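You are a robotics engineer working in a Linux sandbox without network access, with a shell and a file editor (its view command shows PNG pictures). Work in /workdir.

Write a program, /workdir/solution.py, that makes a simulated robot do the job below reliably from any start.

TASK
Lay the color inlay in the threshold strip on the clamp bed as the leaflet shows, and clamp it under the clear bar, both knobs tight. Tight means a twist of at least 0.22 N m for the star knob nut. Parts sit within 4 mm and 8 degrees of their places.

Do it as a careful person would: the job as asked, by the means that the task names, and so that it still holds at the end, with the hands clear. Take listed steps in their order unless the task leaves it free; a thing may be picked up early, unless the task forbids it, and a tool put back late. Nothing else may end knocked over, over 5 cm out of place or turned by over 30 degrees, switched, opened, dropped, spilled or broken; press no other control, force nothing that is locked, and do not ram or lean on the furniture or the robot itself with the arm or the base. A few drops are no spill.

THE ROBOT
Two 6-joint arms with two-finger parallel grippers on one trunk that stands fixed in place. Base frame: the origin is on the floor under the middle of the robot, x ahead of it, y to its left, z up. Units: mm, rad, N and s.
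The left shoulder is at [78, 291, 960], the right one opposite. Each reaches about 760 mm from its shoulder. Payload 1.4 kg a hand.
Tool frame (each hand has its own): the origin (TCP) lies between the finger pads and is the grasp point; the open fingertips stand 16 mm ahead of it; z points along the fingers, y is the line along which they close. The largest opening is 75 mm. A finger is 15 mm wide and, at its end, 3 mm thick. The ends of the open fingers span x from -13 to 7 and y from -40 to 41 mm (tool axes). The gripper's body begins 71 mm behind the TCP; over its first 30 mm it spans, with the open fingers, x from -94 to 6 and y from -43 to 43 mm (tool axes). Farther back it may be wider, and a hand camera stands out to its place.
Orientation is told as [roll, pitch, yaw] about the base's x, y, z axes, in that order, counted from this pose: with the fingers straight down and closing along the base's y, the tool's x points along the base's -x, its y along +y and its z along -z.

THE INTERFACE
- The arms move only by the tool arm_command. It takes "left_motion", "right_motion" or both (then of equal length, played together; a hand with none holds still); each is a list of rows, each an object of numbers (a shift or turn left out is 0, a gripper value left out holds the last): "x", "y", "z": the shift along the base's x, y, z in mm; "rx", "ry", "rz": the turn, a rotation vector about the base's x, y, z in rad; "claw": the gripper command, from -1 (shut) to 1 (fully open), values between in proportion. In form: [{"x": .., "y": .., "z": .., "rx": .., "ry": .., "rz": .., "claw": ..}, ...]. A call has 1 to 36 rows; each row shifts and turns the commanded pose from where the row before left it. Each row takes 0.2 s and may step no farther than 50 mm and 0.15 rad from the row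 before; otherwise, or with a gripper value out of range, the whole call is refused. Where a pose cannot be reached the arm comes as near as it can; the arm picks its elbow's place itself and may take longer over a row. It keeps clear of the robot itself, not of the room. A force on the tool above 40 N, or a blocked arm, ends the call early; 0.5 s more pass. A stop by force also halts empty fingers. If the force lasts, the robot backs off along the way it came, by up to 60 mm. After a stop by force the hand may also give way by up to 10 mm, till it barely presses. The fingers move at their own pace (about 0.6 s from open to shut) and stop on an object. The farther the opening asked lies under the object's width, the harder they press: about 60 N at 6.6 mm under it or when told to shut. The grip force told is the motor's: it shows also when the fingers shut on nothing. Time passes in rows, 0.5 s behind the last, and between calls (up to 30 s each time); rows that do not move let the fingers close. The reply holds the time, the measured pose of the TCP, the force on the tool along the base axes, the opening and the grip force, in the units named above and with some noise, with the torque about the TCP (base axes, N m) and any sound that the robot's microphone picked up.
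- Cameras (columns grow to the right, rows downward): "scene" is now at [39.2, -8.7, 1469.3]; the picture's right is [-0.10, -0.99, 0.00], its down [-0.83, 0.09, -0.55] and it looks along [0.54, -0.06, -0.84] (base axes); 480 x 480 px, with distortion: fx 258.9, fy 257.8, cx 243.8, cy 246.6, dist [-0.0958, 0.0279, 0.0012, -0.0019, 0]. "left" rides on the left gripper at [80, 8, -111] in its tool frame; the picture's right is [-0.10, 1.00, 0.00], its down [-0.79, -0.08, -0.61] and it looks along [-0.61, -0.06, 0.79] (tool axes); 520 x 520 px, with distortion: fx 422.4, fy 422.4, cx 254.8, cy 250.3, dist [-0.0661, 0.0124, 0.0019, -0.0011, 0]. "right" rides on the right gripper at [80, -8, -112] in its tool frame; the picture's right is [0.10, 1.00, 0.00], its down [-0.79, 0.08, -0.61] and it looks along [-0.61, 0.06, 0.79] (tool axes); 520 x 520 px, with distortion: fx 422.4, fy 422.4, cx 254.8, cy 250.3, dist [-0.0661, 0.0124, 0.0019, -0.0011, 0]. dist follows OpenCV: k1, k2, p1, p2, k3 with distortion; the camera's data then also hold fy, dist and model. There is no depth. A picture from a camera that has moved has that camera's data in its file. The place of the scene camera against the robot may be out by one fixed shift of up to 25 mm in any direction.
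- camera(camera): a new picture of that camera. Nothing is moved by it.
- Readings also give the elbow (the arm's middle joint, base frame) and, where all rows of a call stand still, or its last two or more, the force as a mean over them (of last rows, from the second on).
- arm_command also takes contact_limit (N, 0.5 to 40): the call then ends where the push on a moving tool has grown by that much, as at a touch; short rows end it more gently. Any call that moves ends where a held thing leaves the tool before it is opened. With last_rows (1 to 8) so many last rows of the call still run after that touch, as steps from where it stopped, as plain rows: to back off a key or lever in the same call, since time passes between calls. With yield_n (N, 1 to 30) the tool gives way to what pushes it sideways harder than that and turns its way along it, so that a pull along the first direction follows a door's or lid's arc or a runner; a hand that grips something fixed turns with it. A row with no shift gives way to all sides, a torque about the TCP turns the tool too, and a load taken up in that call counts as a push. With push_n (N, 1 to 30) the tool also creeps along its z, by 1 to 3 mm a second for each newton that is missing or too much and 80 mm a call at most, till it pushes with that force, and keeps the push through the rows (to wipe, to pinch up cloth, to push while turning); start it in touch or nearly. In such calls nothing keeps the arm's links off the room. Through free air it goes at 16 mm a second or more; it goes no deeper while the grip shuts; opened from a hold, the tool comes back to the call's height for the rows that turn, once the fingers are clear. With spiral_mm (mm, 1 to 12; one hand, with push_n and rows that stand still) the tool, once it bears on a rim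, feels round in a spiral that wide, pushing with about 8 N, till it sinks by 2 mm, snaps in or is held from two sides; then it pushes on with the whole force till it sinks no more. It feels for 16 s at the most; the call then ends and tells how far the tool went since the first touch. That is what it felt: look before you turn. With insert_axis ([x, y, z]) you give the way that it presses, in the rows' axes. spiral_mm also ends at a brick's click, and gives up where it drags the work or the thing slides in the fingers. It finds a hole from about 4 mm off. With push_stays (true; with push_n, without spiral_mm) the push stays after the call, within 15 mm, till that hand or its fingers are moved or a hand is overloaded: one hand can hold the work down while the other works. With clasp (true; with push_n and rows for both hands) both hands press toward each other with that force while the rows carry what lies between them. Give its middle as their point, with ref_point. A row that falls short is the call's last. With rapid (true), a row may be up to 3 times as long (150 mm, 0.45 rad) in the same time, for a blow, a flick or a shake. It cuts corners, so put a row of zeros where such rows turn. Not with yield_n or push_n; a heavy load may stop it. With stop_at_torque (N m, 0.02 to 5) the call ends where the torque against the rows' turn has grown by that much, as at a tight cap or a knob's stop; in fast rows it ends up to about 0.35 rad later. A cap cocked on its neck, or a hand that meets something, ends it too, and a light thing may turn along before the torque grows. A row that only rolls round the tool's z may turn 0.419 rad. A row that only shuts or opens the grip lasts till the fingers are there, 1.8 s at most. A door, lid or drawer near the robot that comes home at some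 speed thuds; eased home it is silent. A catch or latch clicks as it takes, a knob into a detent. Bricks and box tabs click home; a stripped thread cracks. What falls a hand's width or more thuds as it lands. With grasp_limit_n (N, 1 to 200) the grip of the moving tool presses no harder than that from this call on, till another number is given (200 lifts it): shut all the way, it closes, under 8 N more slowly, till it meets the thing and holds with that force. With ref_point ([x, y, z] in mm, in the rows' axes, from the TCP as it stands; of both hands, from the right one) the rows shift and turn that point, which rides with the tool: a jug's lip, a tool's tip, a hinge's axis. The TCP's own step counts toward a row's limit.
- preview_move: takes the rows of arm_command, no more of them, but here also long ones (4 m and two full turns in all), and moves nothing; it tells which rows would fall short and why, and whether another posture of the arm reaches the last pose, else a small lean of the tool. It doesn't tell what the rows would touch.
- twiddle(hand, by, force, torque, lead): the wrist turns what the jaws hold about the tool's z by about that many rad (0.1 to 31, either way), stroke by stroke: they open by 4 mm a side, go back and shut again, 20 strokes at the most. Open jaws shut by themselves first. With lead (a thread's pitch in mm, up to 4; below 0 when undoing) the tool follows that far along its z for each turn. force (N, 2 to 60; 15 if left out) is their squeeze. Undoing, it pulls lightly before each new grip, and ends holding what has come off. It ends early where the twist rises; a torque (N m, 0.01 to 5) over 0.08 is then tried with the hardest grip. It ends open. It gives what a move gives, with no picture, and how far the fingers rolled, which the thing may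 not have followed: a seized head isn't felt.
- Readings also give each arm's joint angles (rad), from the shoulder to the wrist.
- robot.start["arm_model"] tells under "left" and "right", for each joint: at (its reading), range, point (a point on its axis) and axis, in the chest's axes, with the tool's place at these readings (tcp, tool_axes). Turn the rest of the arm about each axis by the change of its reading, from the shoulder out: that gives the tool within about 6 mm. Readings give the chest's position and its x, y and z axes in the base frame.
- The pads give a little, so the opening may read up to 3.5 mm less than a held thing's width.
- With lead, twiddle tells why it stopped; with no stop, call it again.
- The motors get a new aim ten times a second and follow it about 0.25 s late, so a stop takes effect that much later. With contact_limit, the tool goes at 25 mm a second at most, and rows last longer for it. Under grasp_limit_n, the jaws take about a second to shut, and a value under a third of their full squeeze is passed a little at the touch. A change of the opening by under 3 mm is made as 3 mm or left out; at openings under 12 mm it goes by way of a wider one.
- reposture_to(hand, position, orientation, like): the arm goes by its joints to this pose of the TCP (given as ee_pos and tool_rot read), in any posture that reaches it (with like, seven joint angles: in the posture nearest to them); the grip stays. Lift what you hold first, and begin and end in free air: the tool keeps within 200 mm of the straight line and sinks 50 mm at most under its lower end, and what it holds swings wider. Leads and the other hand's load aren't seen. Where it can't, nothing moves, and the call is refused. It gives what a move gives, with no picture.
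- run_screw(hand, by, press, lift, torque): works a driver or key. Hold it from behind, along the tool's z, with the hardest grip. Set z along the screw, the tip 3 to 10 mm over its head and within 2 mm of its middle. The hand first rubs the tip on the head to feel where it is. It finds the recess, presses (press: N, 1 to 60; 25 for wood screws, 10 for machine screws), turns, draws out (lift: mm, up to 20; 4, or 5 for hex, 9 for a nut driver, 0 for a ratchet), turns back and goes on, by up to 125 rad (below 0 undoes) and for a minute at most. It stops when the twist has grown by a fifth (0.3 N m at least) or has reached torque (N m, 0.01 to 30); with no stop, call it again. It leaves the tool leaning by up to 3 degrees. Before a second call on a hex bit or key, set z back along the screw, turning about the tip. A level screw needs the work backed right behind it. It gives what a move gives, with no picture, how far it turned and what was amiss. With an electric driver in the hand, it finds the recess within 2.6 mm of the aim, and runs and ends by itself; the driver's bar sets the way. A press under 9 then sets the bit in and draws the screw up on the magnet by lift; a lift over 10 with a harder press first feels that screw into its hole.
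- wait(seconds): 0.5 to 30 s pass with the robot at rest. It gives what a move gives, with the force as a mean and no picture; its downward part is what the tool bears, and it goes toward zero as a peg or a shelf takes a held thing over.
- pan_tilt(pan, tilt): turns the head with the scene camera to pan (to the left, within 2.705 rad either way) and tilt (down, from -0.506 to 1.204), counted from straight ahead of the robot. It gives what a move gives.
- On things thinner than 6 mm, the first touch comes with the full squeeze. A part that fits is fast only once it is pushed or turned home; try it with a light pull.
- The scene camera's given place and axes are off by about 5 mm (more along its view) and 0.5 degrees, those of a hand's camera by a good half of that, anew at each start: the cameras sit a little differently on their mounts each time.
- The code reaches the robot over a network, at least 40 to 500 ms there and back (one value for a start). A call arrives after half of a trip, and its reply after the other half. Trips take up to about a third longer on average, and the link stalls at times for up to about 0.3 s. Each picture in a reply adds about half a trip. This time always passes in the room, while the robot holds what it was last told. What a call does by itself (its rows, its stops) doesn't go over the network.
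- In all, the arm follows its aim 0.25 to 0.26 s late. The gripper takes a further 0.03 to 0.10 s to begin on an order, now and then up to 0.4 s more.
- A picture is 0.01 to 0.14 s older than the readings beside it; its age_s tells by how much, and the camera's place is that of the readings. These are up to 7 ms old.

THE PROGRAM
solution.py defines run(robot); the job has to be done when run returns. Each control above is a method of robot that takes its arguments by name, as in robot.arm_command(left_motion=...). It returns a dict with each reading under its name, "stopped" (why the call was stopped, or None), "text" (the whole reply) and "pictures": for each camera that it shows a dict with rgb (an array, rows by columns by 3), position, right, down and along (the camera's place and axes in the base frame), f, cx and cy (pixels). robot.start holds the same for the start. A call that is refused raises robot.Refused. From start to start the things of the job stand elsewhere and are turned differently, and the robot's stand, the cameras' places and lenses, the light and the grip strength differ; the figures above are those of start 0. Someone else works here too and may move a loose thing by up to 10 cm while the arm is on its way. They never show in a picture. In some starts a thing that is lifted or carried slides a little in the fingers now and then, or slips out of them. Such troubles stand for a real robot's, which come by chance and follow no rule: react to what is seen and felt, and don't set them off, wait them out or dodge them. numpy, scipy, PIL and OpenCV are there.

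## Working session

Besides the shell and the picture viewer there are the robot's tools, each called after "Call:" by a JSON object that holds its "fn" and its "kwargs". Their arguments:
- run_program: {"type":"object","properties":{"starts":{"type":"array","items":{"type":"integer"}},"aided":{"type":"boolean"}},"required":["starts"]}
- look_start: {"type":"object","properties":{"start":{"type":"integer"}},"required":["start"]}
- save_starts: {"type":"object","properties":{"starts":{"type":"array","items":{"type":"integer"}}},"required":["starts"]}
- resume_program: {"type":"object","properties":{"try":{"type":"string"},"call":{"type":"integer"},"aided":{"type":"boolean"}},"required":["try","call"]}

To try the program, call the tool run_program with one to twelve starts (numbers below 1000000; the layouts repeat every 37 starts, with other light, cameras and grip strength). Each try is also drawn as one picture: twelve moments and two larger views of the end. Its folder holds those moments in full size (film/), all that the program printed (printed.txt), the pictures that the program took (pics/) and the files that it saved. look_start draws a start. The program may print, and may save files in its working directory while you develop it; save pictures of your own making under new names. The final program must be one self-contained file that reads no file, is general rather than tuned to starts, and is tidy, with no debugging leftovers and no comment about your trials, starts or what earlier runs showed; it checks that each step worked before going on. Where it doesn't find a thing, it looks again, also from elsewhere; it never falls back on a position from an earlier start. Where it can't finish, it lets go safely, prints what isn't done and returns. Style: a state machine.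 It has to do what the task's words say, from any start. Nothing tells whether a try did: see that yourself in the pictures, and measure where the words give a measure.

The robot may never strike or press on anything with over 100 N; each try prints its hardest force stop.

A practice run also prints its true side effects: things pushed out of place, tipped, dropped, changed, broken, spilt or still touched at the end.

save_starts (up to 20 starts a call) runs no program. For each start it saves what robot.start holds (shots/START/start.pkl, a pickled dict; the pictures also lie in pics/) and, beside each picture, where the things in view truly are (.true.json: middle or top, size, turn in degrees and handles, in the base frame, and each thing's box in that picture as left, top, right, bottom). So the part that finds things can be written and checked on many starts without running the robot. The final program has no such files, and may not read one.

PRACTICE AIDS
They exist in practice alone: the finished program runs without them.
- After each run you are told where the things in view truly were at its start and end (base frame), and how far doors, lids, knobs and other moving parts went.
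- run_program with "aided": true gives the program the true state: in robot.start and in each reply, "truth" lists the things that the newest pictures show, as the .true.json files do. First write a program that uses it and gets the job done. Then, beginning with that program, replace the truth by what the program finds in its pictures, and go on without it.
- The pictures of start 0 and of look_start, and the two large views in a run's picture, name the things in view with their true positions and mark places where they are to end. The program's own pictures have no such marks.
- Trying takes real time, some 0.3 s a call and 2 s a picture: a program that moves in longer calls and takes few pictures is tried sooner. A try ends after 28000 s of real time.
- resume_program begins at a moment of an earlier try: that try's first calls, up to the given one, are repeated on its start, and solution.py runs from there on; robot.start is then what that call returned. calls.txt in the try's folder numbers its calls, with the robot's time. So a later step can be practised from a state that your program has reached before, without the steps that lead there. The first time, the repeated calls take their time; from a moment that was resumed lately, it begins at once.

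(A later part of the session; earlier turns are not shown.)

```bash
cd /workdir && cat src/80_work.py
```

```text
# ----------------------------------------------------------------- handling

STRIP_PLACE = shifted(ACROSS, BED_TOP * UP)
BAR_PLACE = shifted(STRIP_PLACE, (GROOVE_FLOOR + PIECE_HEIGHT) * UP)


def screwed(T, angle):
    """A knob's pose after turning it down its thread by an angle, or by each of several."""
    return T @ pose(np.multiply.outer(angle, -UP * PITCH / math.tau), rot_z(-angle))


def flush(kind, in_hand):
    """The pose in the hand that a thing takes if the pads square it up."""
    jaw = max(kind.jaws, key=lambda jaw: abs(in_hand[1, :3] @ jaw.axis))
    axis = in_hand[:3, :3] @ jaw.axis
    grip = apply(inverse(in_hand), 12 * UP) * (1, 0, 1) if kind.long else jaw.centre
    R = rot_exp(np.cross(axis, (0, np.sign(axis[1]), 0))) @ in_hand[:3, :3]
    return pose(apply(in_hand, grip) * (1, 0, 1) - R @ grip, R)


def in_axes(R, doubt):
    return np.kron(np.eye(2), R) @ doubt @ np.kron(np.eye(2), R.T)


class Worker:
    """The single acts of the job: taking a thing, putting it down, laying it in its place."""

    def __init__(self, bench):
        self.bench = bench
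        self.strip = bench.all_of(STRIP)[0]

    def place_of(self, kind, place):
        if kind is KNOB:
            return pose((0, STUD_PLACE * (1 - 2 * place), STUD_TOP))
        return self.strip.T @ kind.seats[place] if kind in PIECES else STRIP_PLACE if kind is STRIP else BAR_PLACE

    def remeasure(self, thing, view):
        """Fits a resting thing anew in a picture; it is forgotten if it is not there."""
        if thing.perched:
            starts = [shifted(thing.T, (x, y, 0)) for x in (0, -4, 4) for y in (0, -4, 4)]
            fit = best_fit([view], thing.kind, starts, spread(3, 3, 1, 0.06, 0.06, 0.08), self.bench.covers([thing]), 8)
            T = fit.T if fit.share > 0.6 else None
        elif not thing.kind.long:
            return self.bench.notice(view, thing)
        else:
            self.bench.notice(view)
            T = refit_slab([view], thing.kind, thing.T, self.bench.covers([thing]), 14, 0.6)
        thing.forget()
        thing.T = T

    def take(self, planner):
        """Looks closely at the thing, grips and lifts it. Returns the arm that holds it."""
        bench, thing, looked = self.bench, planner.thing, None
        for _ in range(4):
            plan = planner.pick(looked)
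            if plan is None:
                raise Setback(f"no grip on the {thing.kind.name} is in reach")
            arm = plan.arm
            log("plan", thing.kind.name, arm.name, plan.cost, describe(plan.T), plan.T[:3, 3], plan.opening)  #dbg
            if looked is arm and np.all(np.less(distance(raised(plan.T, 45), arm.tool), (30, 0.35))):
                break
            bench.use(arm)
            bench.travel(arm, raised(plan.T, 45), FULL_OPENING)
            self.remeasure(thing, bench.look(arm))
            if thing.T is None:
                raise Setback(f"the {thing.kind.name} is not where it was")
            looked = arm
        planner.failed.append(plan.T)
        arm.move(raised(plan.T, 17), 10, plan.opening)
        arm.settle(raised(plan.T, 11), 1.5)
        if np.linalg.norm(arm.press(plan.T, step=4)[:3]) > 1.3:
            arm.press(plan.T)
        arm.relax()
        log("  at grip", show(offset(arm.tool, plan.T)))  #dbg
        arm.set_opening(0, thing.kind.force)
        log("  closed", arm.opening, show(offset(arm.tool, plan.T)))  #dbg
        if not max(6, plan.opening - (50 if thing.kind.long else 28)) < arm.opening < plan.opening - 3:
            self.release(arm, plan.opening)
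            raise Setback(f"the grip on the {thing.kind.name} missed")
        unswung = inverse(arm.tool) @ thing.T
        arm.held, arm.in_hand = thing, inverse(arm.tool) @ plan.swung
        if thing.kind.long:
            arm.lag.load_changed()
        arm.move(shifted(arm.tool, (36 if thing.kind.long else 30) * UP))
        self.fit_held(arm, [bench.look(arm)], [unswung, flush(thing.kind, arm.in_hand)])
        planner.failed.pop()
        return arm

    def fit_held(self, arm, views, others=()):
        """Measures how the held thing sits in the hand, starting from how it last did and from some other poses."""
        thing, kind, starts = arm.held, arm.held.kind, [arm.in_hand, *others]
        turn = 0.02 if kind.long else 2.5 / kind.radius
        doubt = in_axes(arm.tool[:3, :3], spread(2.5, 1.5, 2, turn / 3, turn / 2, turn / 2))
        fit = best_fit(views, kind, arm.tool @ np.array(starts), doubt, self.bench.covers([thing]), 10)
        log("  held", fit.share, fit.count, "moved", show(offset(inverse(arm.tool) @ fit.T, arm.in_hand)), "opening", arm.opening)  #dbg
        if arm.opening < 6 or fit.share < 0.45:
            raise Setback(f"the {kind.name} does not sit in the hand as it should")
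        thing.T, arm.in_hand = fit.T, inverse(arm.tool) @ fit.T

    def release(self, arm, opening=None, rise=40):
        """Opens the fingers a little and draws the hand up."""
        self.bench.carry(arm)
        if arm.held and arm.held.kind.long:
            arm.lag.unload()
        arm.relax()
        arm.set_opening(arm.opening + 11 if opening is None else opening)
        arm.held = None
        arm.move(raised(arm.tool, rise), 8)
        arm.play([], 3, FULL_OPENING)

    def back_off(self, arm):
        """Draws a hand up from where it was stopped; what it has lost is forgotten, and what is stuck is let go."""
        arm.play([], 2)
        self.bench.carry(arm)
        if arm.held and arm.opening < 6:
            arm.held.forget()
            arm.held = None
            arm.lag.unload()
        T = arm.tool
        if not arm.held:
            if T[2, 3] < STUD_TOP + 40:
                self.release(arm)
        elif arm.model.joints(shifted(T, 25 * UP))[1] and arm.press(shifted(T, 25 * UP))[2] < -14:
            arm.press(T)
            self.release(arm)

    def put_aside(self, arm, planner):
        """Puts the held thing down at the board's front, as upright as the hand can turn it."""
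        bench, thing = self.bench, arm.held
        cost, poses = planner.staging(arm, arm.in_hand[None])
        if not np.isfinite(cost[0]):
            raise Setback(f"there is no place to put the {thing.kind.name} down")
        log("stage", cost[0], describe(poses[0]), poses[0][:3, 3], np.degrees(tilt(poses[0] @ arm.in_hand)))  #dbg
        bench.travel(arm, shifted(poses[0], 25 * UP))
        bench.look(arm)
        arm.move(shifted(poses[0], 10 * UP))
        arm.press(shifted(poses[0], -UP), -0.5 * UP)
        self.release(arm)
        self.remeasure(thing, bench.look(arm))

    def hand_at(self, arm, T, height=0.0):
        return shifted(T, np.multiply.outer(height, UP)) @ inverse(arm.in_hand)

    def post_observer(self, arm, point):
        """Brings the other hand to where its camera sees a point near the busy one. Returns the hands that look."""
        bench, other = self.bench, self.bench.other(arm)
        T = bench.vantage(other, point, 220, None, 0.6, arm)
        if T is None:
            return [arm]
        bench.travel(other, T, FULL_OPENING)
        return [arm, other]

    def lay_slab(self, arm, goal, clear):
        """Brings the strip or the bar over its pins or studs, lines it up under both cameras and lowers it."""
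        bench, thing = self.bench, arm.held
        bench.travel(arm, self.hand_at(arm, goal, STUD_TOP + 12 - goal[2, 3]))
        ends = np.outer((1, -1), (thing.kind.size[0] / 2 - 18, 0, 0))
        lookers = self.post_observer(arm, np.array([0, arm.side * ends[0, 0], goal[2, 3] + clear + 15]))
        slid = [arm.in_hand @ pose((slide, 0, 0)) for slide in range(-72, 73, 8)]
        dipped = [arm.in_hand @ inverse(grip) @ pose(R=rot_y(dip)) @ grip for dip in np.radians((-9, -6, -3, 3, 6, 9))
                  for grip in [pose(-inverse(arm.in_hand)[:3, 3] * (1, 0, 0))]]
        self.fit_held(arm, [bench.look(looker) for looker in lookers], [*slid, *dipped, flush(thing.kind, arm.in_hand)])

        def height():
            bench.carry(arm)
            log("  ends", apply(inverse(goal) @ thing.T, ends).ravel())  #dbg
            return apply(thing.T, ends)[:, 2].max() - goal[2, 3]

        turns = np.linspace(0, 2 * math.tau, 20)
        rattle = np.c_[np.c_[np.cos(turns), np.sin(turns)] * 1.5 * np.sin(turns / 4)[:, None] ** 2, np.full(20, -2.0)]
        for aside in [(0, 0), (0, 0), (0, 0), (0, 2), (0, -2), (2, 0), (-2, 0)]:
            aim = shifted(goal, (*aside, 0))
            arm.move(self.hand_at(arm, aim, clear + 6))
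            self.fit_held(arm, [bench.look(looker) for looker in lookers])
            log("  over", show(offset(thing.T, goal)))  #dbg
            arm.settle(self.hand_at(arm, aim, clear + 3), 0.6)
            arm.press(self.hand_at(arm, aim, clear - 7), -UP)
            if height() < clear - 3:
                arm.follow(self.hand_at(arm, aim, np.maximum(np.linspace(clear - 7, 7 - clear, 20), 0)), rattle, 2)
                self.fit_held(arm, [bench.look(looker) for looker in lookers])
                if height() < max(3, clear - 7):
                    self.release(arm)
                    thing.T = STRIP_PLACE if thing is self.strip else goal
                    return
        raise Setback(f"the {thing.kind.name} does not go down in its place")

    def bar_is_seated(self, bar):
        """Looks at both ends of the bar: whether it lies round its studs and flat on the pieces."""
        bench, ends = self.bench, np.outer((1, -1), (STUD_PLACE, 0, 0))
        views = [bench.look_at(bench.nearest_arm(end), end, 220, None, 0.6) for end in apply(BAR_PLACE, ends)]
        starts = [BAR_PLACE @ pose((a + b) / 2 * UP, rot_y((b - a) / (2 * STUD_PLACE)))
                  for a, b in itertools.product((0, 6, 12, 19), repeat=2)]
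        fit = best_fit([view for view in views if view], BAR, starts, spread(2, 2, 2, 0.015, 0.01, 0.01), bench.covers([bar]), 8)
        off = abs(apply(fit.T, ends) - apply(BAR_PLACE, ends)).max()
        log("  bar", fit.share, fit.count, (apply(fit.T, ends) - apply(BAR_PLACE, ends)).ravel())  #dbg
        bar.T = fit.T if off > 3 else BAR_PLACE
        return fit.share > 0.45 and off < 3

    def start_knob(self, arm, goal):
        """Sets a knob on its stud and gives it one stroke, till a light pull shows that the thread has it."""
        bench, knob = self.bench, arm.held
        bench.travel(arm, self.hand_at(arm, goal, HOVER))
        for aside in [(0, 0), (0, 0), (2.5, 0), (-2.5, 0), (0, 2.5), (0, -2.5)]:
            aim = shifted(goal, (*aside, 0))
            arm.move(self.hand_at(arm, aim, 9))
            self.fit_held(arm, [bench.look(arm)])
            arm.settle(self.hand_at(arm, aim, 3))
            if arm.press(self.hand_at(arm, aim, -1), -2 * UP)[2] > 5:
                raise Setback("something is in the way of the knob")
            arm.follow(self.hand_at(arm, screwed(aim, np.linspace(0, STROKE, 25)), -1), -2 * UP)
            T = arm.tool
            if arm.press(T, 3 * UP)[2] < 4:
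                arm.press(T)
                self.release(arm, rise=HOVER)
                knob.T = screwed(goal, STROKE)
                return
            arm.follow(self.hand_at(arm, aim @ pose(R=rot_z(np.linspace(-STROKE, 0, 20))), 9))
        raise Setback("the knob does not take its thread")

    def knob_is_on(self, view, knob):
        """Whether the knob that was let go shows upright on its stud; if it does, its turn is taken from the picture."""
        fit = best_fit([view], KNOB, screwed(knob.T, np.radians((0, -15, 15))), spread(1, 1, 1, 0.01, 0.01, 0.2),
                       self.bench.covers([knob]), 6)
        log("  knob", fit.share, fit.count, show(offset(fit.T, knob.T)))  #dbg
        if fit.share < 0.4:
            return False
        knob.T = screwed(knob.T, -offset(fit.T, knob.T)[5])
        return True

    def inlaid(self):
        return [thing for thing in self.bench.things if thing.laid and thing.kind in PIECES]

    def fit_inlay(self, view):
        """Fits the strip and the pieces in it as one body, so that they agree with this picture."""
        bench, strip = self.bench, self.strip
        parts = [strip] + self.inlaid()
        outlines = [(inverse(strip.T) @ part.T, thing_outline(part.kind, part.T, bench.covers([part]))) for part in parts]

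        def outline(view, eye, reach):
            for M, own in outlines:
                for points, tangents, out, likeness in own(view, apply(inverse(M), eye), reach):
                    yield apply(M, points), tangents @ M[:3, :3].T, out @ M[:3, :3].T, likeness

        fit = fit_edges([view], strip.T, outline, spread(0.7, 1.0, 0.3, 0.002, 0.002, 0.005), narrowing(8), STRIP_PLACE)
        log("  inlay", fit.share, fit.count, show(offset(fit.T, STRIP_PLACE)))  #dbg
        if fit.share > 0.5:
            for part, (M, _) in zip(parts, outlines):
                part.T = fit.T @ M
        return fit

    def lay_piece(self, arm, goal):
        """Sets a piece into the groove by feel.

        It comes down tipped, a little aside and inward of its seat, so that its near edge is sure to
        enter. That edge is drawn against its wall, the piece is levelled and slid out to its neighbour.
        """
        bench, kind = self.bench, arm.held.kind
        seat = inverse(self.strip.T) @ goal
        inward = -np.sign(seat[0, 3]) * np.eye(3)[0]
        slides = np.arange(-2, 12, 0.25)
        ends = [(solid, self.strip.T) for solid in STRIP.solids[3:]] + [(p.kind.solids[0], p.T) for p in self.inlaid()]
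        room = clearance(self.strip.T @ shifted(seat, np.outer(slides, inward)), kind.rim, ends)
        gap, home, snug = slides[np.minimum(room, 4).argmax()], slides[(room > 0).argmax()], room.max() < 4
        near_side = -np.sign(goal[0, 1])
        outward, to_wall = -self.strip.T[:3, :3] @ inward, near_side * goal[:3, 1]

        def hand(height, slide=gap, aside=2.5, tip=math.radians(4.5)):
            across = -near_side * aside
            T = shifted(seat, slide * inward) @ pose((kind.slant * across, across, height), rot_x(-near_side * tip))
            return self.hand_at(arm, self.strip.T @ T)

        log("  gap", gap, home, room.max())  #dbg
        bench.travel(arm, hand(40))
        for _ in range(3):
            arm.move(hand(18))
            view = bench.look(arm)
            self.fit_inlay(view)
            self.fit_held(arm, [view])
            arm.settle(hand(16), 0.8 if snug else 1.5)
            if not snug:
                arm.settle(hand(7), 1.0)
            if arm.press(hand(1), -1.0 * UP)[2] > 5:
                continue
            arm.press(hand(1.2, aside=-0.5), 1.6 * to_wall - 0.7 * UP)
            arm.press(hand(0, aside=-0.5, tip=0), 0.8 * to_wall - 1.8 * UP)
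            if not snug:
                arm.press(hand(0, home, 0, 0), 1.6 * outward - 0.7 * UP)
            return self.release(arm)
        raise Setback(f"the {kind.name} does not go into the groove")

    def piece_is_seated(self, view, thing, goal):
        """Whether a piece that was let go looks more like lying in the groove than riding on a rim."""
        seat = inverse(self.strip.T) @ goal
        self.fit_inlay(view)
        inward = -np.sign(seat[0, 3]) * np.eye(3)[0]
        covers, fits = self.bench.covers([thing]), []
        for asides, doubt in (((0,), spread(0.5, 2, 0.15, 0.003, 0.003, 0.02)),
                              ((-8, -5, -2, 2, 5, 8), spread(1.5, 2, 0.15, 0.003, 0.003, 0.04))):
            starts = [self.strip.T @ shifted(seat, slide * inward) @ pose((0, aside, 1.5 * bool(aside)), rot_x(0.1 * np.sign(aside)))
                      for slide in (0, 2.5, 5) for aside in asides]
            fits.append(best_fit([view], thing.kind, starts, doubt, covers, 6))
        seated, riding = fits
        slide = float((apply(inverse(self.strip.T), seated.T[:3, 3]) - seat[:3, 3]) @ inward)
        astray = abs(apply(inverse(self.strip.T), riding.T[:3, 3])[1]) > 2 and riding.share > seated.share + 0.1
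        log("  lies", seated.share, seated.count, "riding", riding.share, riding.count, astray, "slide", slide)  #dbg
        if seated.share < 0.7 or astray:
            thing.T = riding.T if riding.share > 0.6 else thing.T
            return False
        thing.T = self.strip.T @ shifted(seat, slide * inward)
        for other in self.inlaid():
            at = inverse(self.strip.T) @ other.T
            own = min(other.kind.seats, key=lambda place: abs(place[0, 3] - at[0, 3]))
            if own[0, 3] * seat[0, 3] > 0 and (at[:3, 3] - own[:3, 3]) @ inward > slide:
                other.T = self.strip.T @ shifted(own, slide * inward)
        return True
```

```bash
cd /workdir && cat src/85_screw.py src/90_job.py
```

```text
class Screw:
    """A knob on its stud, turned stroke by stroke by the hand that reaches round it best."""

    OPENING, GRIP, RESERVE = 52.0, 45, math.radians(25)
    SNUG, FIRM = 0.25, 0.48
    NEARLY_DOWN, LOWEST = STUD_TOP - 5.0, STUD_TOP - 11.0

    def __init__(self, bench, knob):
        self.bench, self.knob = bench, knob
        yaws, ways = degrees(0, 350, 10), []
        for arm in bench.arms:
            poses = np.swapaxes([self.hand(yaws, lean) for lean in range(len(LEANS))], 0, 1)
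            cost = np.maximum(posture_cost(arm, poses), posture_cost(arm, shifted(poses, HOVER * UP)))
            cost += room_cost(clearance(poses, hand_points(arm, self.OPENING), bench.obstacles([knob])), 3)
            cost = worst_within(cost, math.ceil((STROKE + self.RESERVE) / yaws[1]))
            yaw, lean = np.unravel_index(cost.argmin(), cost.shape)
            ways.append((cost.min(), arm, lean, yaws[yaw]))
        cost, self.arm, self.lean, self.first = min(ways, key=lambda way: way[0])
        log("screw", self.arm.name, cost, np.degrees(LEANS[self.lean]), np.degrees(self.first))  #dbg
        if not np.isfinite(cost):
            raise Setback("no hand reaches round the knob")
        self.last, self.yaw = self.first - STROKE - self.RESERVE, self.first

    def hand(self, yaw, lean=None):
        lean = self.lean if lean is None else lean
        return pose(self.knob.T[:3, 3] + HUB_HEIGHT * UP, rot_z(yaw)) @ pose(-FINGER_ENDS[lean], attitude(0, LEANS[lean]))

    def first_flat(self):
        """The first yaw of the hand's range at which the pads lie on the star's flats."""
        return self.first - (self.first - heading(self.knob.T)) % KNOB.period

    def grip(self):
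        self.arm.set_opening(0, self.GRIP)
        if not 31 < self.arm.opening < 41:
            self.knob.forget()
            raise Setback("the knob is not on its stud")

    def twist(self, angle):
        """Turns the knob clockwise, with a new grip where the hand's range is used up. Returns the torque that it then bears."""
        if self.yaw < self.last + 0.1:
            self.arm.relax()
            self.arm.play([], 1, self.OPENING)
            self.arm.follow(self.hand(np.linspace(self.yaw, self.first_flat(), 22)))
            self.yaw = self.first_flat()
            self.grip()
        angle = min(angle, self.yaw - self.last)
        self.arm.follow(self.hand(np.linspace(self.yaw, self.yaw - angle, 2 + int(angle / 0.105))), -0.5 * UP, 2)
        self.knob.T, self.yaw = screwed(self.knob.T, angle), self.yaw - angle
        log("  twist", self.knob.T[2, 3], np.degrees(self.yaw), show(offset(self.arm.tool, self.hand(self.yaw))), self.arm.moment[2], self.arm.opening)  #dbg
        return self.arm.moment[2]

    def turn_down(self, level, torque):
        """Turns the knob till it is down to the level or has borne the torque twice running. Returns whether it has."""
        bench, arm, self.yaw = self.bench, self.arm, self.first_flat()
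        bench.use(arm)
        bench.travel(arm, shifted(self.hand(self.yaw), HOVER * UP), self.OPENING)
        bench.look(arm)
        arm.settle(shifted(self.hand(self.yaw), 14 * UP), 1.5)
        arm.move(self.hand(self.yaw))
        self.grip()
        borne, step = 0, 8
        while borne < 2 and self.knob.T[2, 3] > level:
            borne = borne + 1 if self.twist(math.radians(step)) > torque else 0
            step = 6 if borne else 75 if self.knob.T[2, 3] > self.NEARLY_DOWN else 25
        arm.relax()
        arm.set_opening(self.OPENING)
        arm.move(shifted(self.hand(self.yaw), 2 * HOVER * UP))
        return borne == 2


# ----------------------------------------------------------------- the state machine

State = enum.Enum("State", "SURVEY CHOOSE INSPECT FIND FETCH TAKE SHIFT LAY CHECK TIGHTEN RECOVER RETIRE DONE")
Step = collections.namedtuple("Step", "kind place")
STEPS = [Step(STRIP, 0), *(Step(piece, place) for piece in PIECES for place in (0, 1)),
         Step(BAR, 0), Step(KNOB, 0), Step(KNOB, 1)]
MOST_SETBACKS, MOST_GRIPS = 8, 14


class Job:
    """Goes through the leaflet's steps; each state does its part and names the state to follow."""

    def __init__(self, robot):
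        self.robot = robot
        self.bench = Bench(robot)
        self.worker = Worker(self.bench)
        self.done, self.surveyed, self.inspected, self.tight = {}, False, False, False
        self.step = self.thing = self.planner = self.arm = self.trouble = None
        self.setbacks, self.grips = collections.Counter(), collections.Counter()

    def run(self, state=State.SURVEY):
        while state is not State.DONE:
            snapshot(self, state)  #dbg
            log("STATE", state.name, self.step and (self.step.kind.name, self.step.place), CALLS())  #dbg
            try:
                state = getattr(self, state.name.lower())()
            except (Setback, self.robot.Refused) as trouble:
                self.trouble = trouble
                log("SETBACK", trouble)  #dbg
                state = State.DONE if state is State.RETIRE else State.RECOVER
        left = [f"laying a {step.kind.name}" for step in STEPS if step not in self.done]
        left += ["tightening the knobs"] * (not self.tight)
        print(f"Not done: {', '.join(left)} ({self.trouble})." if left else "The inlay is laid and clamped.")

    def survey(self):
        self.bench.survey()
        self.surveyed = True
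        return State.CHOOSE

    def choose(self):
        """Takes up the first step that is not done, with the loose thing nearest to its place."""
        self.done = {step: thing for step, thing in self.done.items() if thing.laid}
        step = next((step for step in STEPS if step not in self.done), None)
        if step is None:
            self.step = None
            return State.TIGHTEN
        if step.kind is BAR and not self.inspected:
            return State.INSPECT
        goal = self.worker.place_of(*step)

        def remoteness(thing):
            place = thing.last_place if thing.T is None else thing.middle
            return 400 if place is None else abs(place[1] - 3 * goal[1, 3])

        if step != self.step:
            self.step = step
            self.thing = min((thing for thing in self.bench.all_of(step.kind) if not thing.laid), key=remoteness)
            self.planner = Planner(self.bench, self.thing, goal)
        return State.FIND

    def inspect(self):
        """Looks the whole inlay over before it is covered; a piece that has left its seat is to be laid again."""
        for place in (0, 1):
            pieces = [(step, thing) for step, thing in self.done.items() if step.kind in PIECES and step.place == place]
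            point = np.mean([thing.middle for _, thing in pieces], axis=0)
            view = self.bench.look_at(self.bench.nearest_arm(point), point, 230, None, 0.3)
            for step, thing in pieces:
                if view and self.bench.shows_whole(view, thing.kind, thing.T, self.bench.things):
                    thing.laid = False
                    thing.laid = self.worker.piece_is_seated(view, thing, self.worker.place_of(*step))
        self.inspected = all(thing.laid for thing in self.done.values())
        self.step = None
        return State.CHOOSE

    def find(self):
        self.bench.search([self.thing], self.thing.last_place)
        if self.thing.T is None:
            raise Setback(f"a {self.thing.kind.name} cannot be found")
        return State.FETCH if self.thing.kind is BAR and self.thing.middle[0] > 50 else State.TAKE

    def fetch(self):
        """Brings the bar from behind the bed with both hands, unless one hand does better."""
        plan, clasp = self.planner.pick(), Clasp(self.bench, self.planner)
        if clasp.cost == np.inf or plan and plan.cost < clasp.cost + 3:
            return State.TAKE
        clasp.fetch()
        return State.FIND

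    def take(self):
        self.grips[self.step] += 1
        self.arm = self.worker.take(self.planner)
        cost = self.planner.laying(self.arm, self.arm.in_hand[None])[0][0]
        return State.LAY if cost < (6 if self.grips[self.step] < 3 else np.inf) else State.SHIFT

    def shift(self):
        """The grip will not do for laying the thing: it is put down where a better one can be had."""
        if self.grips[self.step] > MOST_GRIPS:
            raise Setback(f"no grip will do for laying the {self.thing.kind.name}")
        self.worker.put_aside(self.arm, self.planner)
        return State.FIND

    def lay(self):
        goal = self.planner.laying(self.arm, self.arm.in_hand[None])[1][0]
        if self.step.kind is STRIP:
            self.worker.lay_slab(self.arm, goal, 8)
        elif self.step.kind is BAR:
            self.worker.lay_slab(self.arm, goal, STUD_TOP - goal[2, 3])
        elif self.step.kind is KNOB:
            self.worker.start_knob(self.arm, goal)
        else:
            self.worker.lay_piece(self.arm, goal)
        return State.CHECK

    def check(self):
        if self.step.kind is STRIP:
            in_place = self.worker.fit_inlay(self.bench.look(self.arm)).share > 0.7
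        elif self.step.kind is BAR:
            in_place = self.worker.bar_is_seated(self.thing)
        elif self.step.kind is KNOB:
            in_place = self.worker.knob_is_on(self.bench.look(self.arm), self.thing)
        else:
            in_place = self.worker.piece_is_seated(self.bench.look(self.arm), self.thing, self.planner.goal)
        if not in_place:
            raise Setback(f"the {self.thing.kind.name} does not lie in its place")
        self.thing.laid, self.done[self.step] = True, self.thing
        return State.CHOOSE

    def tighten(self):
        """Takes the knobs in turn, since one that gets far ahead would lever the bar up against the other."""
        left, right = (Screw(self.bench, self.done[Step(KNOB, place)]) for place in (0, 1))
        if left.knob.T[2, 3] > Screw.NEARLY_DOWN:
            left.turn_down(Screw.NEARLY_DOWN, Screw.SNUG)
        for screw, torque in ((right, Screw.SNUG), (left, Screw.FIRM), (right, Screw.FIRM)):
            if not screw.turn_down(Screw.LOWEST, torque):
                screw.knob.laid = False
                raise Setback("a knob turns without getting tight")
        self.tight = True
        return State.RETIRE

    def recover(self):
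        """Empties the hands and has another go at the step, unless it has failed too often."""
        self.setbacks[self.step] += 1
        if self.setbacks[self.step] > MOST_SETBACKS + 2:
            return State.RETIRE
        for arm in self.bench.arms if self.surveyed else ():
            self.worker.back_off(arm)
            if arm.held:
                self.worker.put_aside(arm, self.planner)
        if self.setbacks[self.step] > MOST_SETBACKS:
            return State.RETIRE
        return State.CHOOSE if self.surveyed else State.SURVEY

    def retire(self):
        for arm in self.bench.arms:
            self.bench.park(arm)
        return State.DONE


def run(robot):
    Job(robot).run()
```

Call:
{"fn": "run_program", "kwargs": {"starts": [7,2], "aided": true}}

```text
start 7: the program ran to its end; ended at 305 s after 116 calls; force stops 0; side effects: none; picture: runs/027_start7/film.png
truly, at the start (base frame, mm): grooved threshold strip middle [402.0, -93.0, 758.0], turned -90.0 degrees; blue inlay piece middle [562.0, 280.0, 758.0], turned -82.0 degrees; blue inlay piece middle [580.0, -313.0, 758.0], turned -89.0 degrees; brown inlay piece middle [375.0, -295.0, 752.0], turned -105.0 degrees; brown inlay piece middle [545.0, -248.0, 758.0], turned 173.0 degrees; green inlay piece middle [403.0, -352.0, 758.0], turned 98.0 degrees; green inlay piece middle [472.0, 206.0, 758.0], turned 55.0 degrees; pink inlay piece middle [419.0, 371.0, 758.0], turned -177.0 degrees; pink inlay piece middle [472.0, 269.0, 758.0], turned 112.0 degrees; black inlay piece middle [567.0, 390.0, 753.0], turned -4.0 degrees; black inlay piece middle [649.0, -291.0, 758.0], turned -127.0 degrees; clear pressure bar middle [729.0, -85.0, 754.0], turned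 -77.0 degrees; star knob nut middle [617.0, 303.0, 763.0], turned -93.0 degrees; star knob nut middle [579.0, -389.0, 763.0], turned 59.0 degrees; inlay parts board middle [547.0, -20.0, 746.0], turned -90.0 degrees; inlay clamp bed middle [567.0, -20.0, 782.0], turned -90.0 degrees
truly, at the end (base frame, mm): grooved threshold strip middle [567.0, -20.0, 778.0], turned -90.0 degrees; blue inlay piece middle [562.0, 280.0, 758.0], turned -82.0 degrees; blue inlay piece middle [580.0, -313.0, 758.0], turned -89.0 degrees; brown inlay piece middle [375.0, -295.0, 752.0], turned -105.0 degrees; brown inlay piece middle [545.0, -248.0, 758.0], turned 173.0 degrees; green inlay piece middle [403.0, -352.0, 758.0], turned 98.0 degrees; green inlay piece middle [472.0, 206.0, 758.0], turned 55.0 degrees; pink inlay piece middle [419.0, 371.0, 758.0], turned -177.0 degrees; pink inlay piece middle [472.0, 269.0, 758.0], turned 112.0 degrees; black inlay piece middle [567.0, 390.0, 753.0], turned -4.0 degrees; black inlay piece middle [649.0, -291.0, 758.0], turned -127.0 degrees; clear pressure bar middle [776.0, -132.0, 746.0], turned -75.0 degrees; star knob nut middle [617.0, 303.0, 763.0], turned -93.0 degrees; star knob nut middle [579.0, -389.0, 763.0], turned 59.0 degrees
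Not done: laying a bar, tightening the knobs (no grip on the bar is in reach).

start 2: the program ran to its end; ended at 282 s after 121 calls; force stops 0; side effects: none; picture: runs/027_start2/film.png
truly, at the start (base frame, mm): grooved threshold strip middle [412.0, 105.0, 758.0], turned -96.0 degrees; blue inlay piece middle [351.0, 319.0, 758.0], turned -73.0 degrees; blue inlay piece middle [608.0, -272.0, 758.0], turned -97.0 degrees; brown inlay piece middle [579.0, -188.0, 758.0], turned -12.0 degrees; brown inlay piece middle [497.0, -355.0, 758.0], turned 19.0 degrees; green inlay piece middle [557.0, -331.0, 758.0], turned 53.0 degrees; green inlay piece middle [466.0, 402.0, 758.0], turned 37.0 degrees; pink inlay piece middle [544.0, 420.0, 758.0], turned 175.0 degrees; pink inlay piece middle [543.0, 356.0, 758.0], turned -110.0 degrees; black inlay piece middle [377.0, 415.0, 758.0], turned -156.0 degrees; black inlay piece middle [334.0, -199.0, 754.0], turned 102.0 degrees; clear pressure bar middle [710.0, -48.0, 746.0], turned -90.0 degrees; star knob nut middle [422.0, 287.0, 763.0], turned -52.0 degrees; star knob nut middle [509.0, -200.0, 763.0], turned -18.0 degrees; inlay clamp bed middle [517.0, 30.0, 782.0], turned -90.0 degrees; inlay parts board middle [497.0, 30.0, 746.0], turned -90.0 degrees
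truly, at the end (base frame, mm): grooved threshold strip middle [517.0, 30.0, 778.0], turned 90.0 degrees; blue inlay piece middle [608.0, -272.0, 758.0], turned -97.0 degrees; brown inlay piece middle [579.0, -188.0, 758.0], turned -12.0 degrees; brown inlay piece middle [497.0, -355.0, 758.0], turned 19.0 degrees; green inlay piece middle [557.0, -331.0, 758.0], turned 53.0 degrees; green inlay piece middle [466.0, 402.0, 758.0], turned 37.0 degrees; pink inlay piece middle [544.0, 420.0, 758.0], turned 175.0 degrees; pink inlay piece middle [543.0, 356.0, 758.0], turned -110.0 degrees; black inlay piece middle [377.0, 415.0, 758.0], turned -156.0 degrees; black inlay piece middle [334.0, -199.0, 754.0], turned 102.0 degrees; clear pressure bar middle [393.0, 28.0, 758.0], turned -90.0 degrees; star knob nut middle [509.0, -200.0, 763.0], turned -18.0 degrees; inlay parts board middle [497.0, 30.0, 746.0], turned -90.0 degrees; inlay clamp bed middle [517.0, 30.0, 782.0], turned -90.0 degrees; folded crew t-shirt middle [521.0, -759.0, 769.0], turned -89.0 degrees
```

```bash
cd /workdir && for s in 7 2; do echo == $s; grep -v "^     move\|^look\|found" runs/027_start$s/dbg.txt | sed -n '/bar/,$p' | cut -c1-220 | tail -n 70; done
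```

```text
== 7
  way 2 0.84 81 0.89 [163.8 -64.   -4. ] 7.78
     press [-1.7  0.5 -2.  -0.1  0.6  0.3]
     press [-0.3 -0.8  0.4 -0.2 -0.3  0.1]
  clasp [ -2.  -49.7  18.9  -6.2  -2.5  -6. ] [-16.8  57.4  -2.    3.6   1.3   8.7]
  clasp [ -4.4 -51.5  11.6  -6.3  -2.2  -6.4] [-19.2  59.5  -7.    4.    2.2   9.1]
  peek 26 [([776.0, -132.0, 746.0], -75.0, 0)]
  peek 27 [([776.0, -132.0, 746.0], -75.0, 0)]
  clasp [-5.3  4.7 -6.3 -0.4  0.7 -0.5] [ 1.1 -3.5 -0.6  0.2  0.1  0.8]
SETBACK the bar slipped from between the hands
STATE RECOVER ('bar', 0) call 83 t=205
STATE CHOOSE ('bar', 0) call 95 t=221
STATE FIND ('bar', 0) call 95 t=221
slab bar 1.14 1.83 [ 189. -114.]
  way 1 0.99 252 0.12 [ 210.6 -111.3  -11.9] 0.09
  way 2 0.94 239 5.39 [ 202.4 -114.1   -5.9] 2.61
STATE FETCH ('bar', 0) call 99 t=235
clasp inf
STATE TAKE ('bar', 0) call 99 t=235
SETBACK no grip on the bar is in reach
STATE RECOVER ('bar', 0) call 99 t=235
STATE CHOOSE ('bar', 0) call 101 t=244
STATE FIND ('bar', 0) call 101 t=244
STATE FETCH ('bar', 0) call 101 t=244
clasp inf
STATE TAKE ('bar', 0) call 101 t=244
SETBACK no grip on the bar is in reach
STATE RECOVER ('bar', 0) call 101 t=244
STATE CHOOSE ('bar', 0) call 103 t=252
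STATE FIND ('bar', 0) call 103 t=252
STATE FETCH ('bar', 0) call 103 t=252
clasp inf
STATE TAKE ('bar', 0) call 103 t=252
SETBACK no grip on the bar is in reach
STATE RECOVER ('bar', 0) call 103 t=252
STATE CHOOSE ('bar', 0) call 105 t=260
STATE FIND ('bar', 0) call 105 t=260
STATE FETCH ('bar', 0) call 105 t=260
clasp inf
STATE TAKE ('bar', 0) call 105 t=260
SETBACK no grip on the bar is in reach
STATE RECOVER ('bar', 0) call 105 t=260
STATE CHOOSE ('bar', 0) call 107 t=267
STATE FIND ('bar', 0) call 107 t=267
STATE FETCH ('bar', 0) call 107 t=267
clasp inf
STATE TAKE ('bar', 0) call 107 t=267
SETBACK no grip on the bar is in reach
STATE RECOVER ('bar', 0) call 107 t=267
STATE CHOOSE ('bar', 0) call 109 t=275
STATE FIND ('bar', 0) call 109 t=275
STATE FETCH ('bar', 0) call 109 t=275
clasp inf
STATE TAKE ('bar', 0) call 109 t=275
SETBACK no grip on the bar is in reach
STATE RECOVER ('bar', 0) call 109 t=275
STATE CHOOSE ('bar', 0) call 111 t=283
STATE FIND ('bar', 0) call 111 t=283
STATE FETCH ('bar', 0) call 111 t=283
clasp inf
STATE TAKE ('bar', 0) call 111 t=283
SETBACK no grip on the bar is in reach
STATE RECOVER ('bar', 0) call 111 t=283
STATE CHOOSE ('bar', 0) call 113 t=292
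STATE FIND ('bar', 0) call 113 t=292
STATE FETCH ('bar', 0) call 113 t=292
clasp inf
STATE TAKE ('bar', 0) call 113 t=292
SETBACK no grip on the bar is in reach
STATE RECOVER ('bar', 0) call 113 t=292
STATE RETIRE ('bar', 0) call 115 t=300
== 2
slab bar 1.52 1.57 [186. -81.]
  way 1 0.99 1479 0.27 [194.8 -77.9 -11.5] 0.07
STATE CHOOSE None call 32 t=80
STATE FIND ('strip', 0) call 32 t=80
STATE TAKE ('strip', 0) call 32 t=80
plan strip left 0.58 y-96 l12 r0 [-105.4   74.6   23.2] 68.0
  way 0 1.0 123 0.28 [-105.6   75.1    0.3] 0.01
plan strip left 0.6 y-96 l12 r0 [-105.7   74.6   24.1] 68.0
     press [-1.   0.3 -0.7 -0.1  0.2 -0.1]
  at grip [-1.1  0.  -0.5 -0.1  0.2 -0.1]
  closed 55.9 [-0.5 -0.1 -0.6 -0.   0.  -0.2]
  held 0.97 91 moved [ 0.3 -0.6 -1.  -0.1  0.2  0.1] opening 55.9
STATE LAY ('strip', 0) call 43 t=107
  held 0.91 173 moved [-2.3  0.1 -0.5 -0.   0.3 -0.1] opening 55.9
  held 0.9 187 moved [ 0.4 -0.1 -0.6 -0.1 -0.2  0. ] opening 55.9
  over [-0.3  0.5 14.8  0.7  0.4 -0.1]
     press [-0.4  0.4  2.3  0.  -0.  -0.1]
  ends [ 113.6   -0.5    3.2 -114.4   -0.2    3.4]
  held 0.91 188 moved [-1.3  0.   2.5 -0.1 -0.1  0.2] opening 55.9
  ends [ 112.9    0.     1.  -115.1    0.5    1. ]
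STATE CHECK ('strip', 0) call 64 t=156
  inlay 1.0 119 [ 0.3 -0.   0.2  0.  -0.  -0.1]
STATE CHOOSE ('strip', 0) call 65 t=156
STATE FIND ('bar', 0) call 65 t=156
STATE FETCH ('bar', 0) call 65 t=156
clasp 2.88 [-124.4    0.     6.6] 24.0 ['y0 l0 r-42', 'y180 l0 r38']
  way 1 0.82 73 0.19 [193.8 -78.9 -12. ] 0.07
     press [ 0.1 -0.5  1.8  0.1  0.1 -0.2]
     press [ 0.2  0.9  0.4  0.3 -0.   0. ]
  clasp [ 0.  -2.5  3.1 -0.6 -0.  -1. ] [ 0.6  6.1  1.7  1.2 -0.1  0.8]
  clasp [ -5.6  -2.6 -13.3  -0.1   1.6  -1.1] [ -5.    6.5 -12.    1.1   1.6   0.8]
  peek 26 [([705.0, -47.0, 748.0], -90.0, 1)]
  peek 27 [([705.0, -47.0, 748.0], -90.0, 1)]
  clasp [ -5.9  -3.  -13.5   0.    2.2  -1.1] [ -5.    6.5 -11.8   0.8   1.8   0.7]
  peek 28 [([705.0, -47.0, 826.0], -90.0, 1)]
  peek 29 [([705.0, -47.0, 826.0], -90.0, 1)]
  clasp [-5.2 -4.8 -8.1 -0.1  1.4 -1.1] [-2.7  3.4 -6.5  0.4  1.   0.3]
  peek 30 [([549.0, -10.0, 832.0], -89.0, 11)]
  peek 31 [([549.0, -10.0, 832.0], -89.0, 11)]
  clasp [-1.9 -2.6 -2.9 -0.4  0.9 -0.5] [ 0.3  2.7 -2.6  0.7  0.3  0. ]
  peek 32 [([394.0, 30.0, 837.0], -89.0, 21)]
  peek 33 [([394.0, 30.0, 837.0], -89.0, 21)]
  clasp [-1.7 -2.2  1.7 -0.4  0.6 -0.5] [0.1 3.  0.1 0.5 0.3 0.2]
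  peek 34 [([393.0, 31.0, 763.0], -89.0, 19)]
  peek 35 [([393.0, 31.0, 763.0], -89.0, 19)]
  clasp [ 1.5  8.   0.5 -0.3 -0.  -0.5] [-1.  -7.7 -1.5  0.4  0.6  0.1]
STATE FIND ('bar', 0) call 96 t=229
slab bar 1.12 1.57 [-123.    0.]
  way 0 1.0 254 0.24 [-125.3    0.6   -0.2] 0.03
STATE TAKE ('bar', 0) call 99 t=237
plan bar left 0.61 y-89 l12 r0 [-125.2    0.1   23.6] 46.0
  way 0 0.96 117 0.11 [-125.2    0.6    0.1] 0.01
plan bar left 0.6 y-89 l12 r0 [-125.2    0.1   23.9] 46.0
     press [-1.6  1.7 -4.1  0.4  0.3  0. ]
     press [ 0.5 -0.4  0.1 -0.   0.  -0. ]
  at grip [ 0.1  0.4 -1.9  0.1  0.1 -0. ]
  closed 33.3 [ 0.  -0.  -1.4  0.1  0.1 -0. ]
  held 1.0 55 moved [ 0.4  0.  -1.1  0.   0.1  0. ] opening 33.3
STATE LAY ('bar', 0) call 111 t=266
stage 1.19 y-90 l12 r0 [-122.    -0.6   21.3] 0.0
     press [-1.3 -1.   2.5 -0.   0.4  0.1]
  way 0 1.0 116 0.14 [-124.    -1.     0.2] 0.01
```

View /workdir/runs/027_start7/film.png

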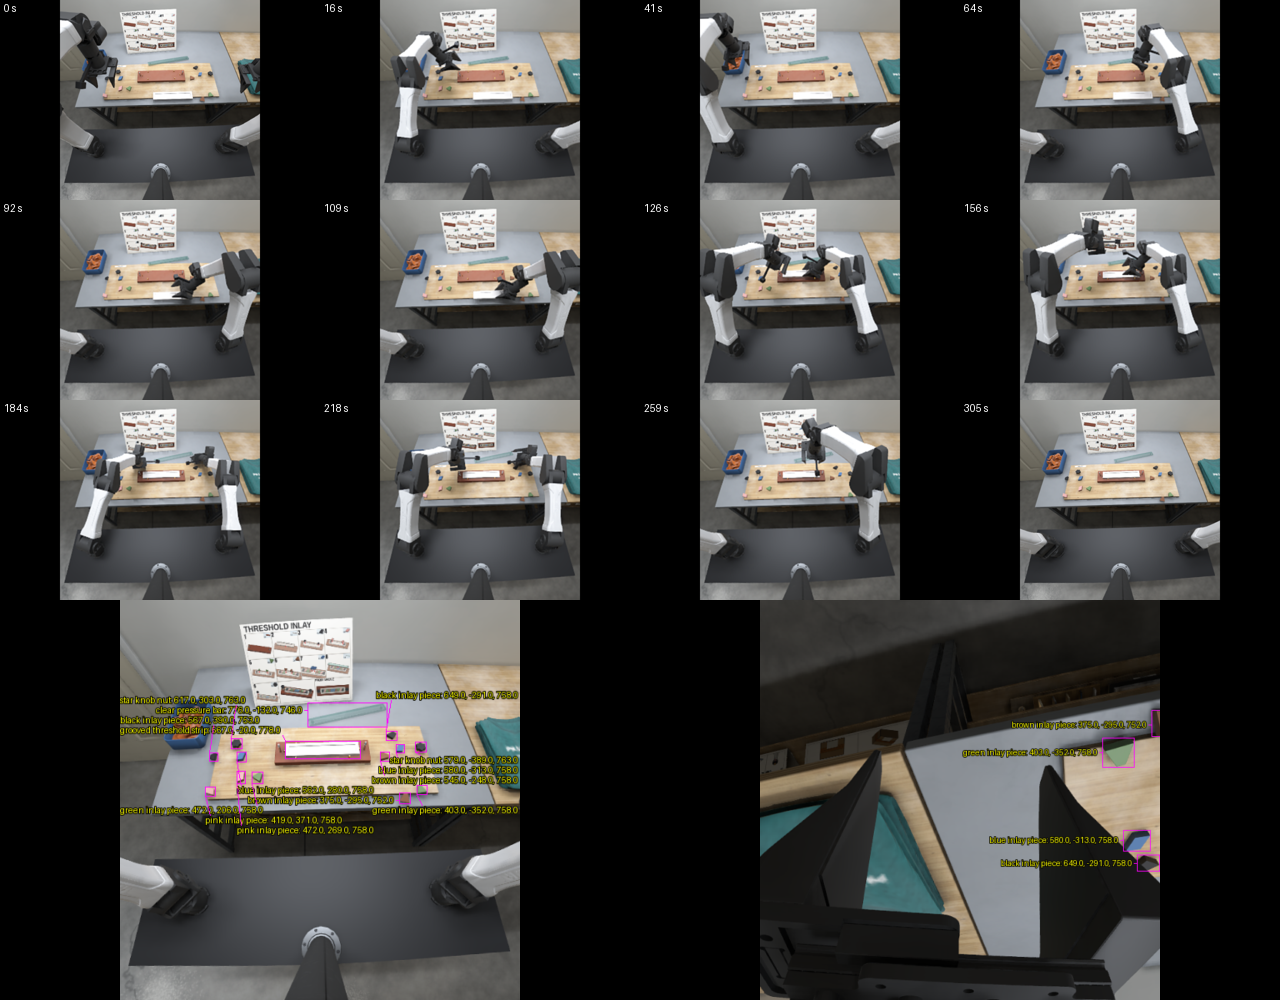

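```bash
cd /workdir && sed -n '/STATE FETCH/,/SETBACK/p' runs/027_start7/dbg.txt | head -40 | cut -c1-220; cat runs/027_start7/calls.txt | sed -n 62,86p | cut -c1-160; cat dev/lib.py; cat dev/sheet.py; ls runs/027_start7/pics | tail -n 12; ls runs/027_start7/film
```

```text
STATE FETCH ('bar', 0) call 62 t=141
clasp 7.82 [-126.5  -45.    13.1] 48.0 ['y-8 l0 r-45', 'y180 l0 r65']
look 24 left (1.0, 71) at [ 83.5 105.3  71.3] moved [-0.  -1.2 -0.  -0.  -0.  -0. ]
look 25 right (1.0, 10) at [ 149.9 -250.    45.2] moved [0. 0. 0. 0. 0. 0.]
  way 2 0.84 81 0.89 [163.8 -64.   -4. ] 7.78
     move [-0.5 -1.3  0.7 -0.1  0.  -0. ] sag [-1.6  2.6  1.   5.1 -3.5  1.1] [2.4 5.5 2.5 3.1 4.3 2.5]
     press [-1.7  0.5 -2.  -0.1  0.6  0.3]
     move [-0.5 -2.7  1.1 -0.1 -0.1  0. ] sag [-1.7  6.4 -7.5  3.5 -2.4 -1.2] [2.2 6.4 2.9 2.7 4.3 3.4]
     move [ 0.2 -0.2  0.3 -0.2 -0.1  0. ] sag [-1.7  6.7 -7.6  3.9 -3.  -0.2] [2.2 6.4 2.9 2.7 4.3 3.5]
     press [-0.3 -0.8  0.4 -0.2 -0.3  0.1]
  clasp [ -2.  -49.7  18.9  -6.2  -2.5  -6. ] [-16.8  57.4  -2.    3.6   1.3   8.7]
  clasp [ -4.4 -51.5  11.6  -6.3  -2.2  -6.4] [-19.2  59.5  -7.    4.    2.2   9.1]
  peek 26 [([776.0, -132.0, 746.0], -75.0, 0)]
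  peek 27 [([776.0, -132.0, 746.0], -75.0, 0)]
  clasp [-5.3  4.7 -6.3 -0.4  0.7 -0.5] [ 1.1 -3.5 -0.6  0.2  0.1  0.8]
     move [-1.5  2.9 -6.2 -0.   0.9  0.2] sag [-0.3 -3.9  1.2 -0.8  1.5 -0.2] [2.5 6.4 2.5 3.1 4.4 2.4]
     move [-1.3  0.8 -3.   0.1  0.5  0.2] sag [-2.   3.4 -6.3 -1.6 -0.9 -0.3] [2.2 6.7 2.9 3.  4.1 3.5]
SETBACK the bar slipped from between the hands
STATE FETCH ('bar', 0) call 99 t=235
clasp inf
STATE TAKE ('bar', 0) call 99 t=235
SETBACK no grip on the bar is in reach
STATE FETCH ('bar', 0) call 101 t=244
clasp inf
STATE TAKE ('bar', 0) call 101 t=244
SETBACK no grip on the bar is in reach
STATE FETCH ('bar', 0) call 103 t=252
clasp inf
STATE TAKE ('bar', 0) call 103 t=252
SETBACK no grip on the bar is in reach
STATE FETCH ('bar', 0) call 105 t=260
clasp inf
STATE TAKE ('bar', 0) call 105 t=260
SETBACK no grip on the bar is in reach
STATE FETCH ('bar', 0) call 107 t=267
clasp inf
STATE TAKE ('bar', 0) call 107 t=267
SETBACK no grip on the bar is in reach
STATE FETCH ('bar', 0) call 109 t=275
clasp inf
62 141.9 s camera
63 155.8 s arm_command
64 158.4 s arm_command
65 164.3 s arm_command
66 164.5 s camera
67 164.8 s camera
68 168.9 s arm_command
69 169.9 s arm_command
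70 173.0 s arm_command
71 176.3 s arm_command
72 179.9 s arm_command
73 181.0 s arm_command
74 184.1 s arm_command
75 185.5 s arm_command
76 189.0 s arm_command
77 192.2 s arm_command
78 195.5 s arm_command
79 195.7 s camera
80 195.9 s camera
81 199.3 s arm_command
82 202.2 s arm_command
83 205.3 s arm_command
84 206.3 s arm_command
85 207.6 s arm_command
86 208.4 s arm_command
import glob,pickle,json,sys,time
for _f in sorted(glob.glob('/workdir/src/*.py')): exec(compile(open(_f).read(),_f,'exec'))
np.set_printoptions(precision=1,suppress=True,linewidth=170)
VIEWS=[]; QUIET=[False]
def log(*a):
    if not QUIET[0]: print(*[round(float(x), 2) if isinstance(x, (float, np.floating)) else x for x in a])
def show(x): return np.r_[x[:3], np.degrees(x[3:])]
def record(*a): pass
def trace(*a): pass
def snapshot(*a): pass
def loadtrace(folder):
    out=[]
    with open(folder+'/trace.pkl','rb') as f:
        while True:
            try: out.append(pickle.load(f))
            except EOFError: return out
def loadpic(path):
    p=json.load(open(path+'.json')); p['rgb']=cv2.imread(path+'.png')[:,:,::-1].copy(); return p
def loadviews(folder):
    out=[]
    with open(folder+'/views.pkl','rb') as f:
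        while True:
            try: d=pickle.load(f)
            except EOFError: return out
            t=d['told']; v=View(dict(rgb=d['rgb'],f=d['focal'][0],fy=d['focal'][1],cx=d['centre'][0],cy=d['centre'][1],dist=d['dist'],position=t[:3,3],right=t[:3,0],down=t[:3,1],along=t[:3,2]),d['T'])
            v.free=np.unpackbits(d['free']).reshape(v.free.shape); v.d=d; v.name=d['name']; v.index=len(out); out.append(v)
def canvas(view,s=1): return cv2.resize(view.image[:,:,::-1].clip(0,255).astype(np.uint8),None,fx=s,fy=s,interpolation=cv2.INTER_CUBIC)
def dots(im,px,s=1,col=(0,255,0),r=0):
    for u,v in px:
        if abs(u)<2000 and abs(v)<2000: cv2.circle(im,(int(round((u+.5)*s-.5)),int(round((v+.5)*s-.5))),r,col,-1)
def draw(im,v,solid,T,s=1,col=(0,255,0),creases=False):
    dots(im,v.project(apply(T,edge_points(solid,apply(inverse(T),v.T[:3,3]),creases)[0])),s,col)
def tile(ims,n,path='/tmp/m.png'):
    ims=list(ims)
    while len(ims)%n: ims.append(np.zeros_like(ims[0]))
    cv2.imwrite(path,np.vstack([np.hstack(ims[i:i+n]) for i in range(0,len(ims),n)]))
BEDS={0:(567,-70),1:(517,-20),2:(517,30),3:(517,-20),4:(417,-70),5:(517,80),6:(567,30),7:(567,-20),8:(467,-20),9:(567,-20),10:(567,-20),11:(517,80),12:(567,-70),13:(467,-120),14:(467,-20),15:(517,30),16:(567,-70),17:(517,30),18:(467,80),19:(517,-70)}
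def truth(s):
    t=json.load(open(f'/workdir/shots/{s%37}/pics/000_scene.true.json'))['things']
    for x in t: x['p']=np.array(x['centre'])-[*BEDS[s%37],752]
    return t
def describe(T):
    y=T[:3,1]; yaw=np.arctan2(-y[0],y[1]); roll=np.arcsin(y[2]); z=(rot_z(yaw)@rot_x(roll)).T@T[:3,2]
    return 'y%d l%d r%d'%tuple(np.rint(np.degrees([yaw,np.arctan2(-z[0],-z[2]),roll])))
exec(open('/workdir/dev/lib.py').read())
V=loadviews(sys.argv[1]); idx=eval(sys.argv[2]) if len(sys.argv)>2 else range(len(V)); ims=[]
for i in idx:
    v=V[i]; im=canvas(v)
    if v.name!='scene':
        if len(sys.argv)<4:
            for s in [BED,BOARD,*STUDS]: draw(im,v,s,np.eye(4))
        im=im[:380][::-1,::-1].copy()
    else: im=cv2.copyMakeBorder(im[50:430],0,0,20,20,0)
    cv2.putText(im,f'{i} {v.name}',(5,370),0,.6,(255,0,0),2); ims.append(im)
tile(ims,3)
080_right.json
080_right.png
086_left.json
086_left.png
087_right.json
087_right.png
102_left.json
102_left.png
103_right.json
103_right.png
125_right.json
125_right.png
00_0s.png
01_16s.png
02_41s.png
03_64s.png
04_92s.png
05_109s.png
06_126s.png
07_156s.png
08_184s.png
09_218s.png
10_259s.png
11_305s.png
```

```bash
cd /workdir && python3 dev/sheet.py runs/027_start7 "[24,25,26,27]" plain && python3 - <<'E'
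import cv2
a=cv2.imread('/tmp/m.png'); f=[cv2.imread(f'/workdir/runs/027_start7/film/{n}.png') for n in ('08_184s','09_218s')]
print(a.shape,[x.shape for x in f])
import numpy as np
b=np.hstack([cv2.resize(x[40:240,60:420],(780,433),interpolation=cv2.INTER_CUBIC) for x in f])
cv2.imwrite('/tmp/m.png',np.vstack([a,b]))
E
```

```text
(760, 1560, 3) [(400, 640, 3), (400, 640, 3)]
```

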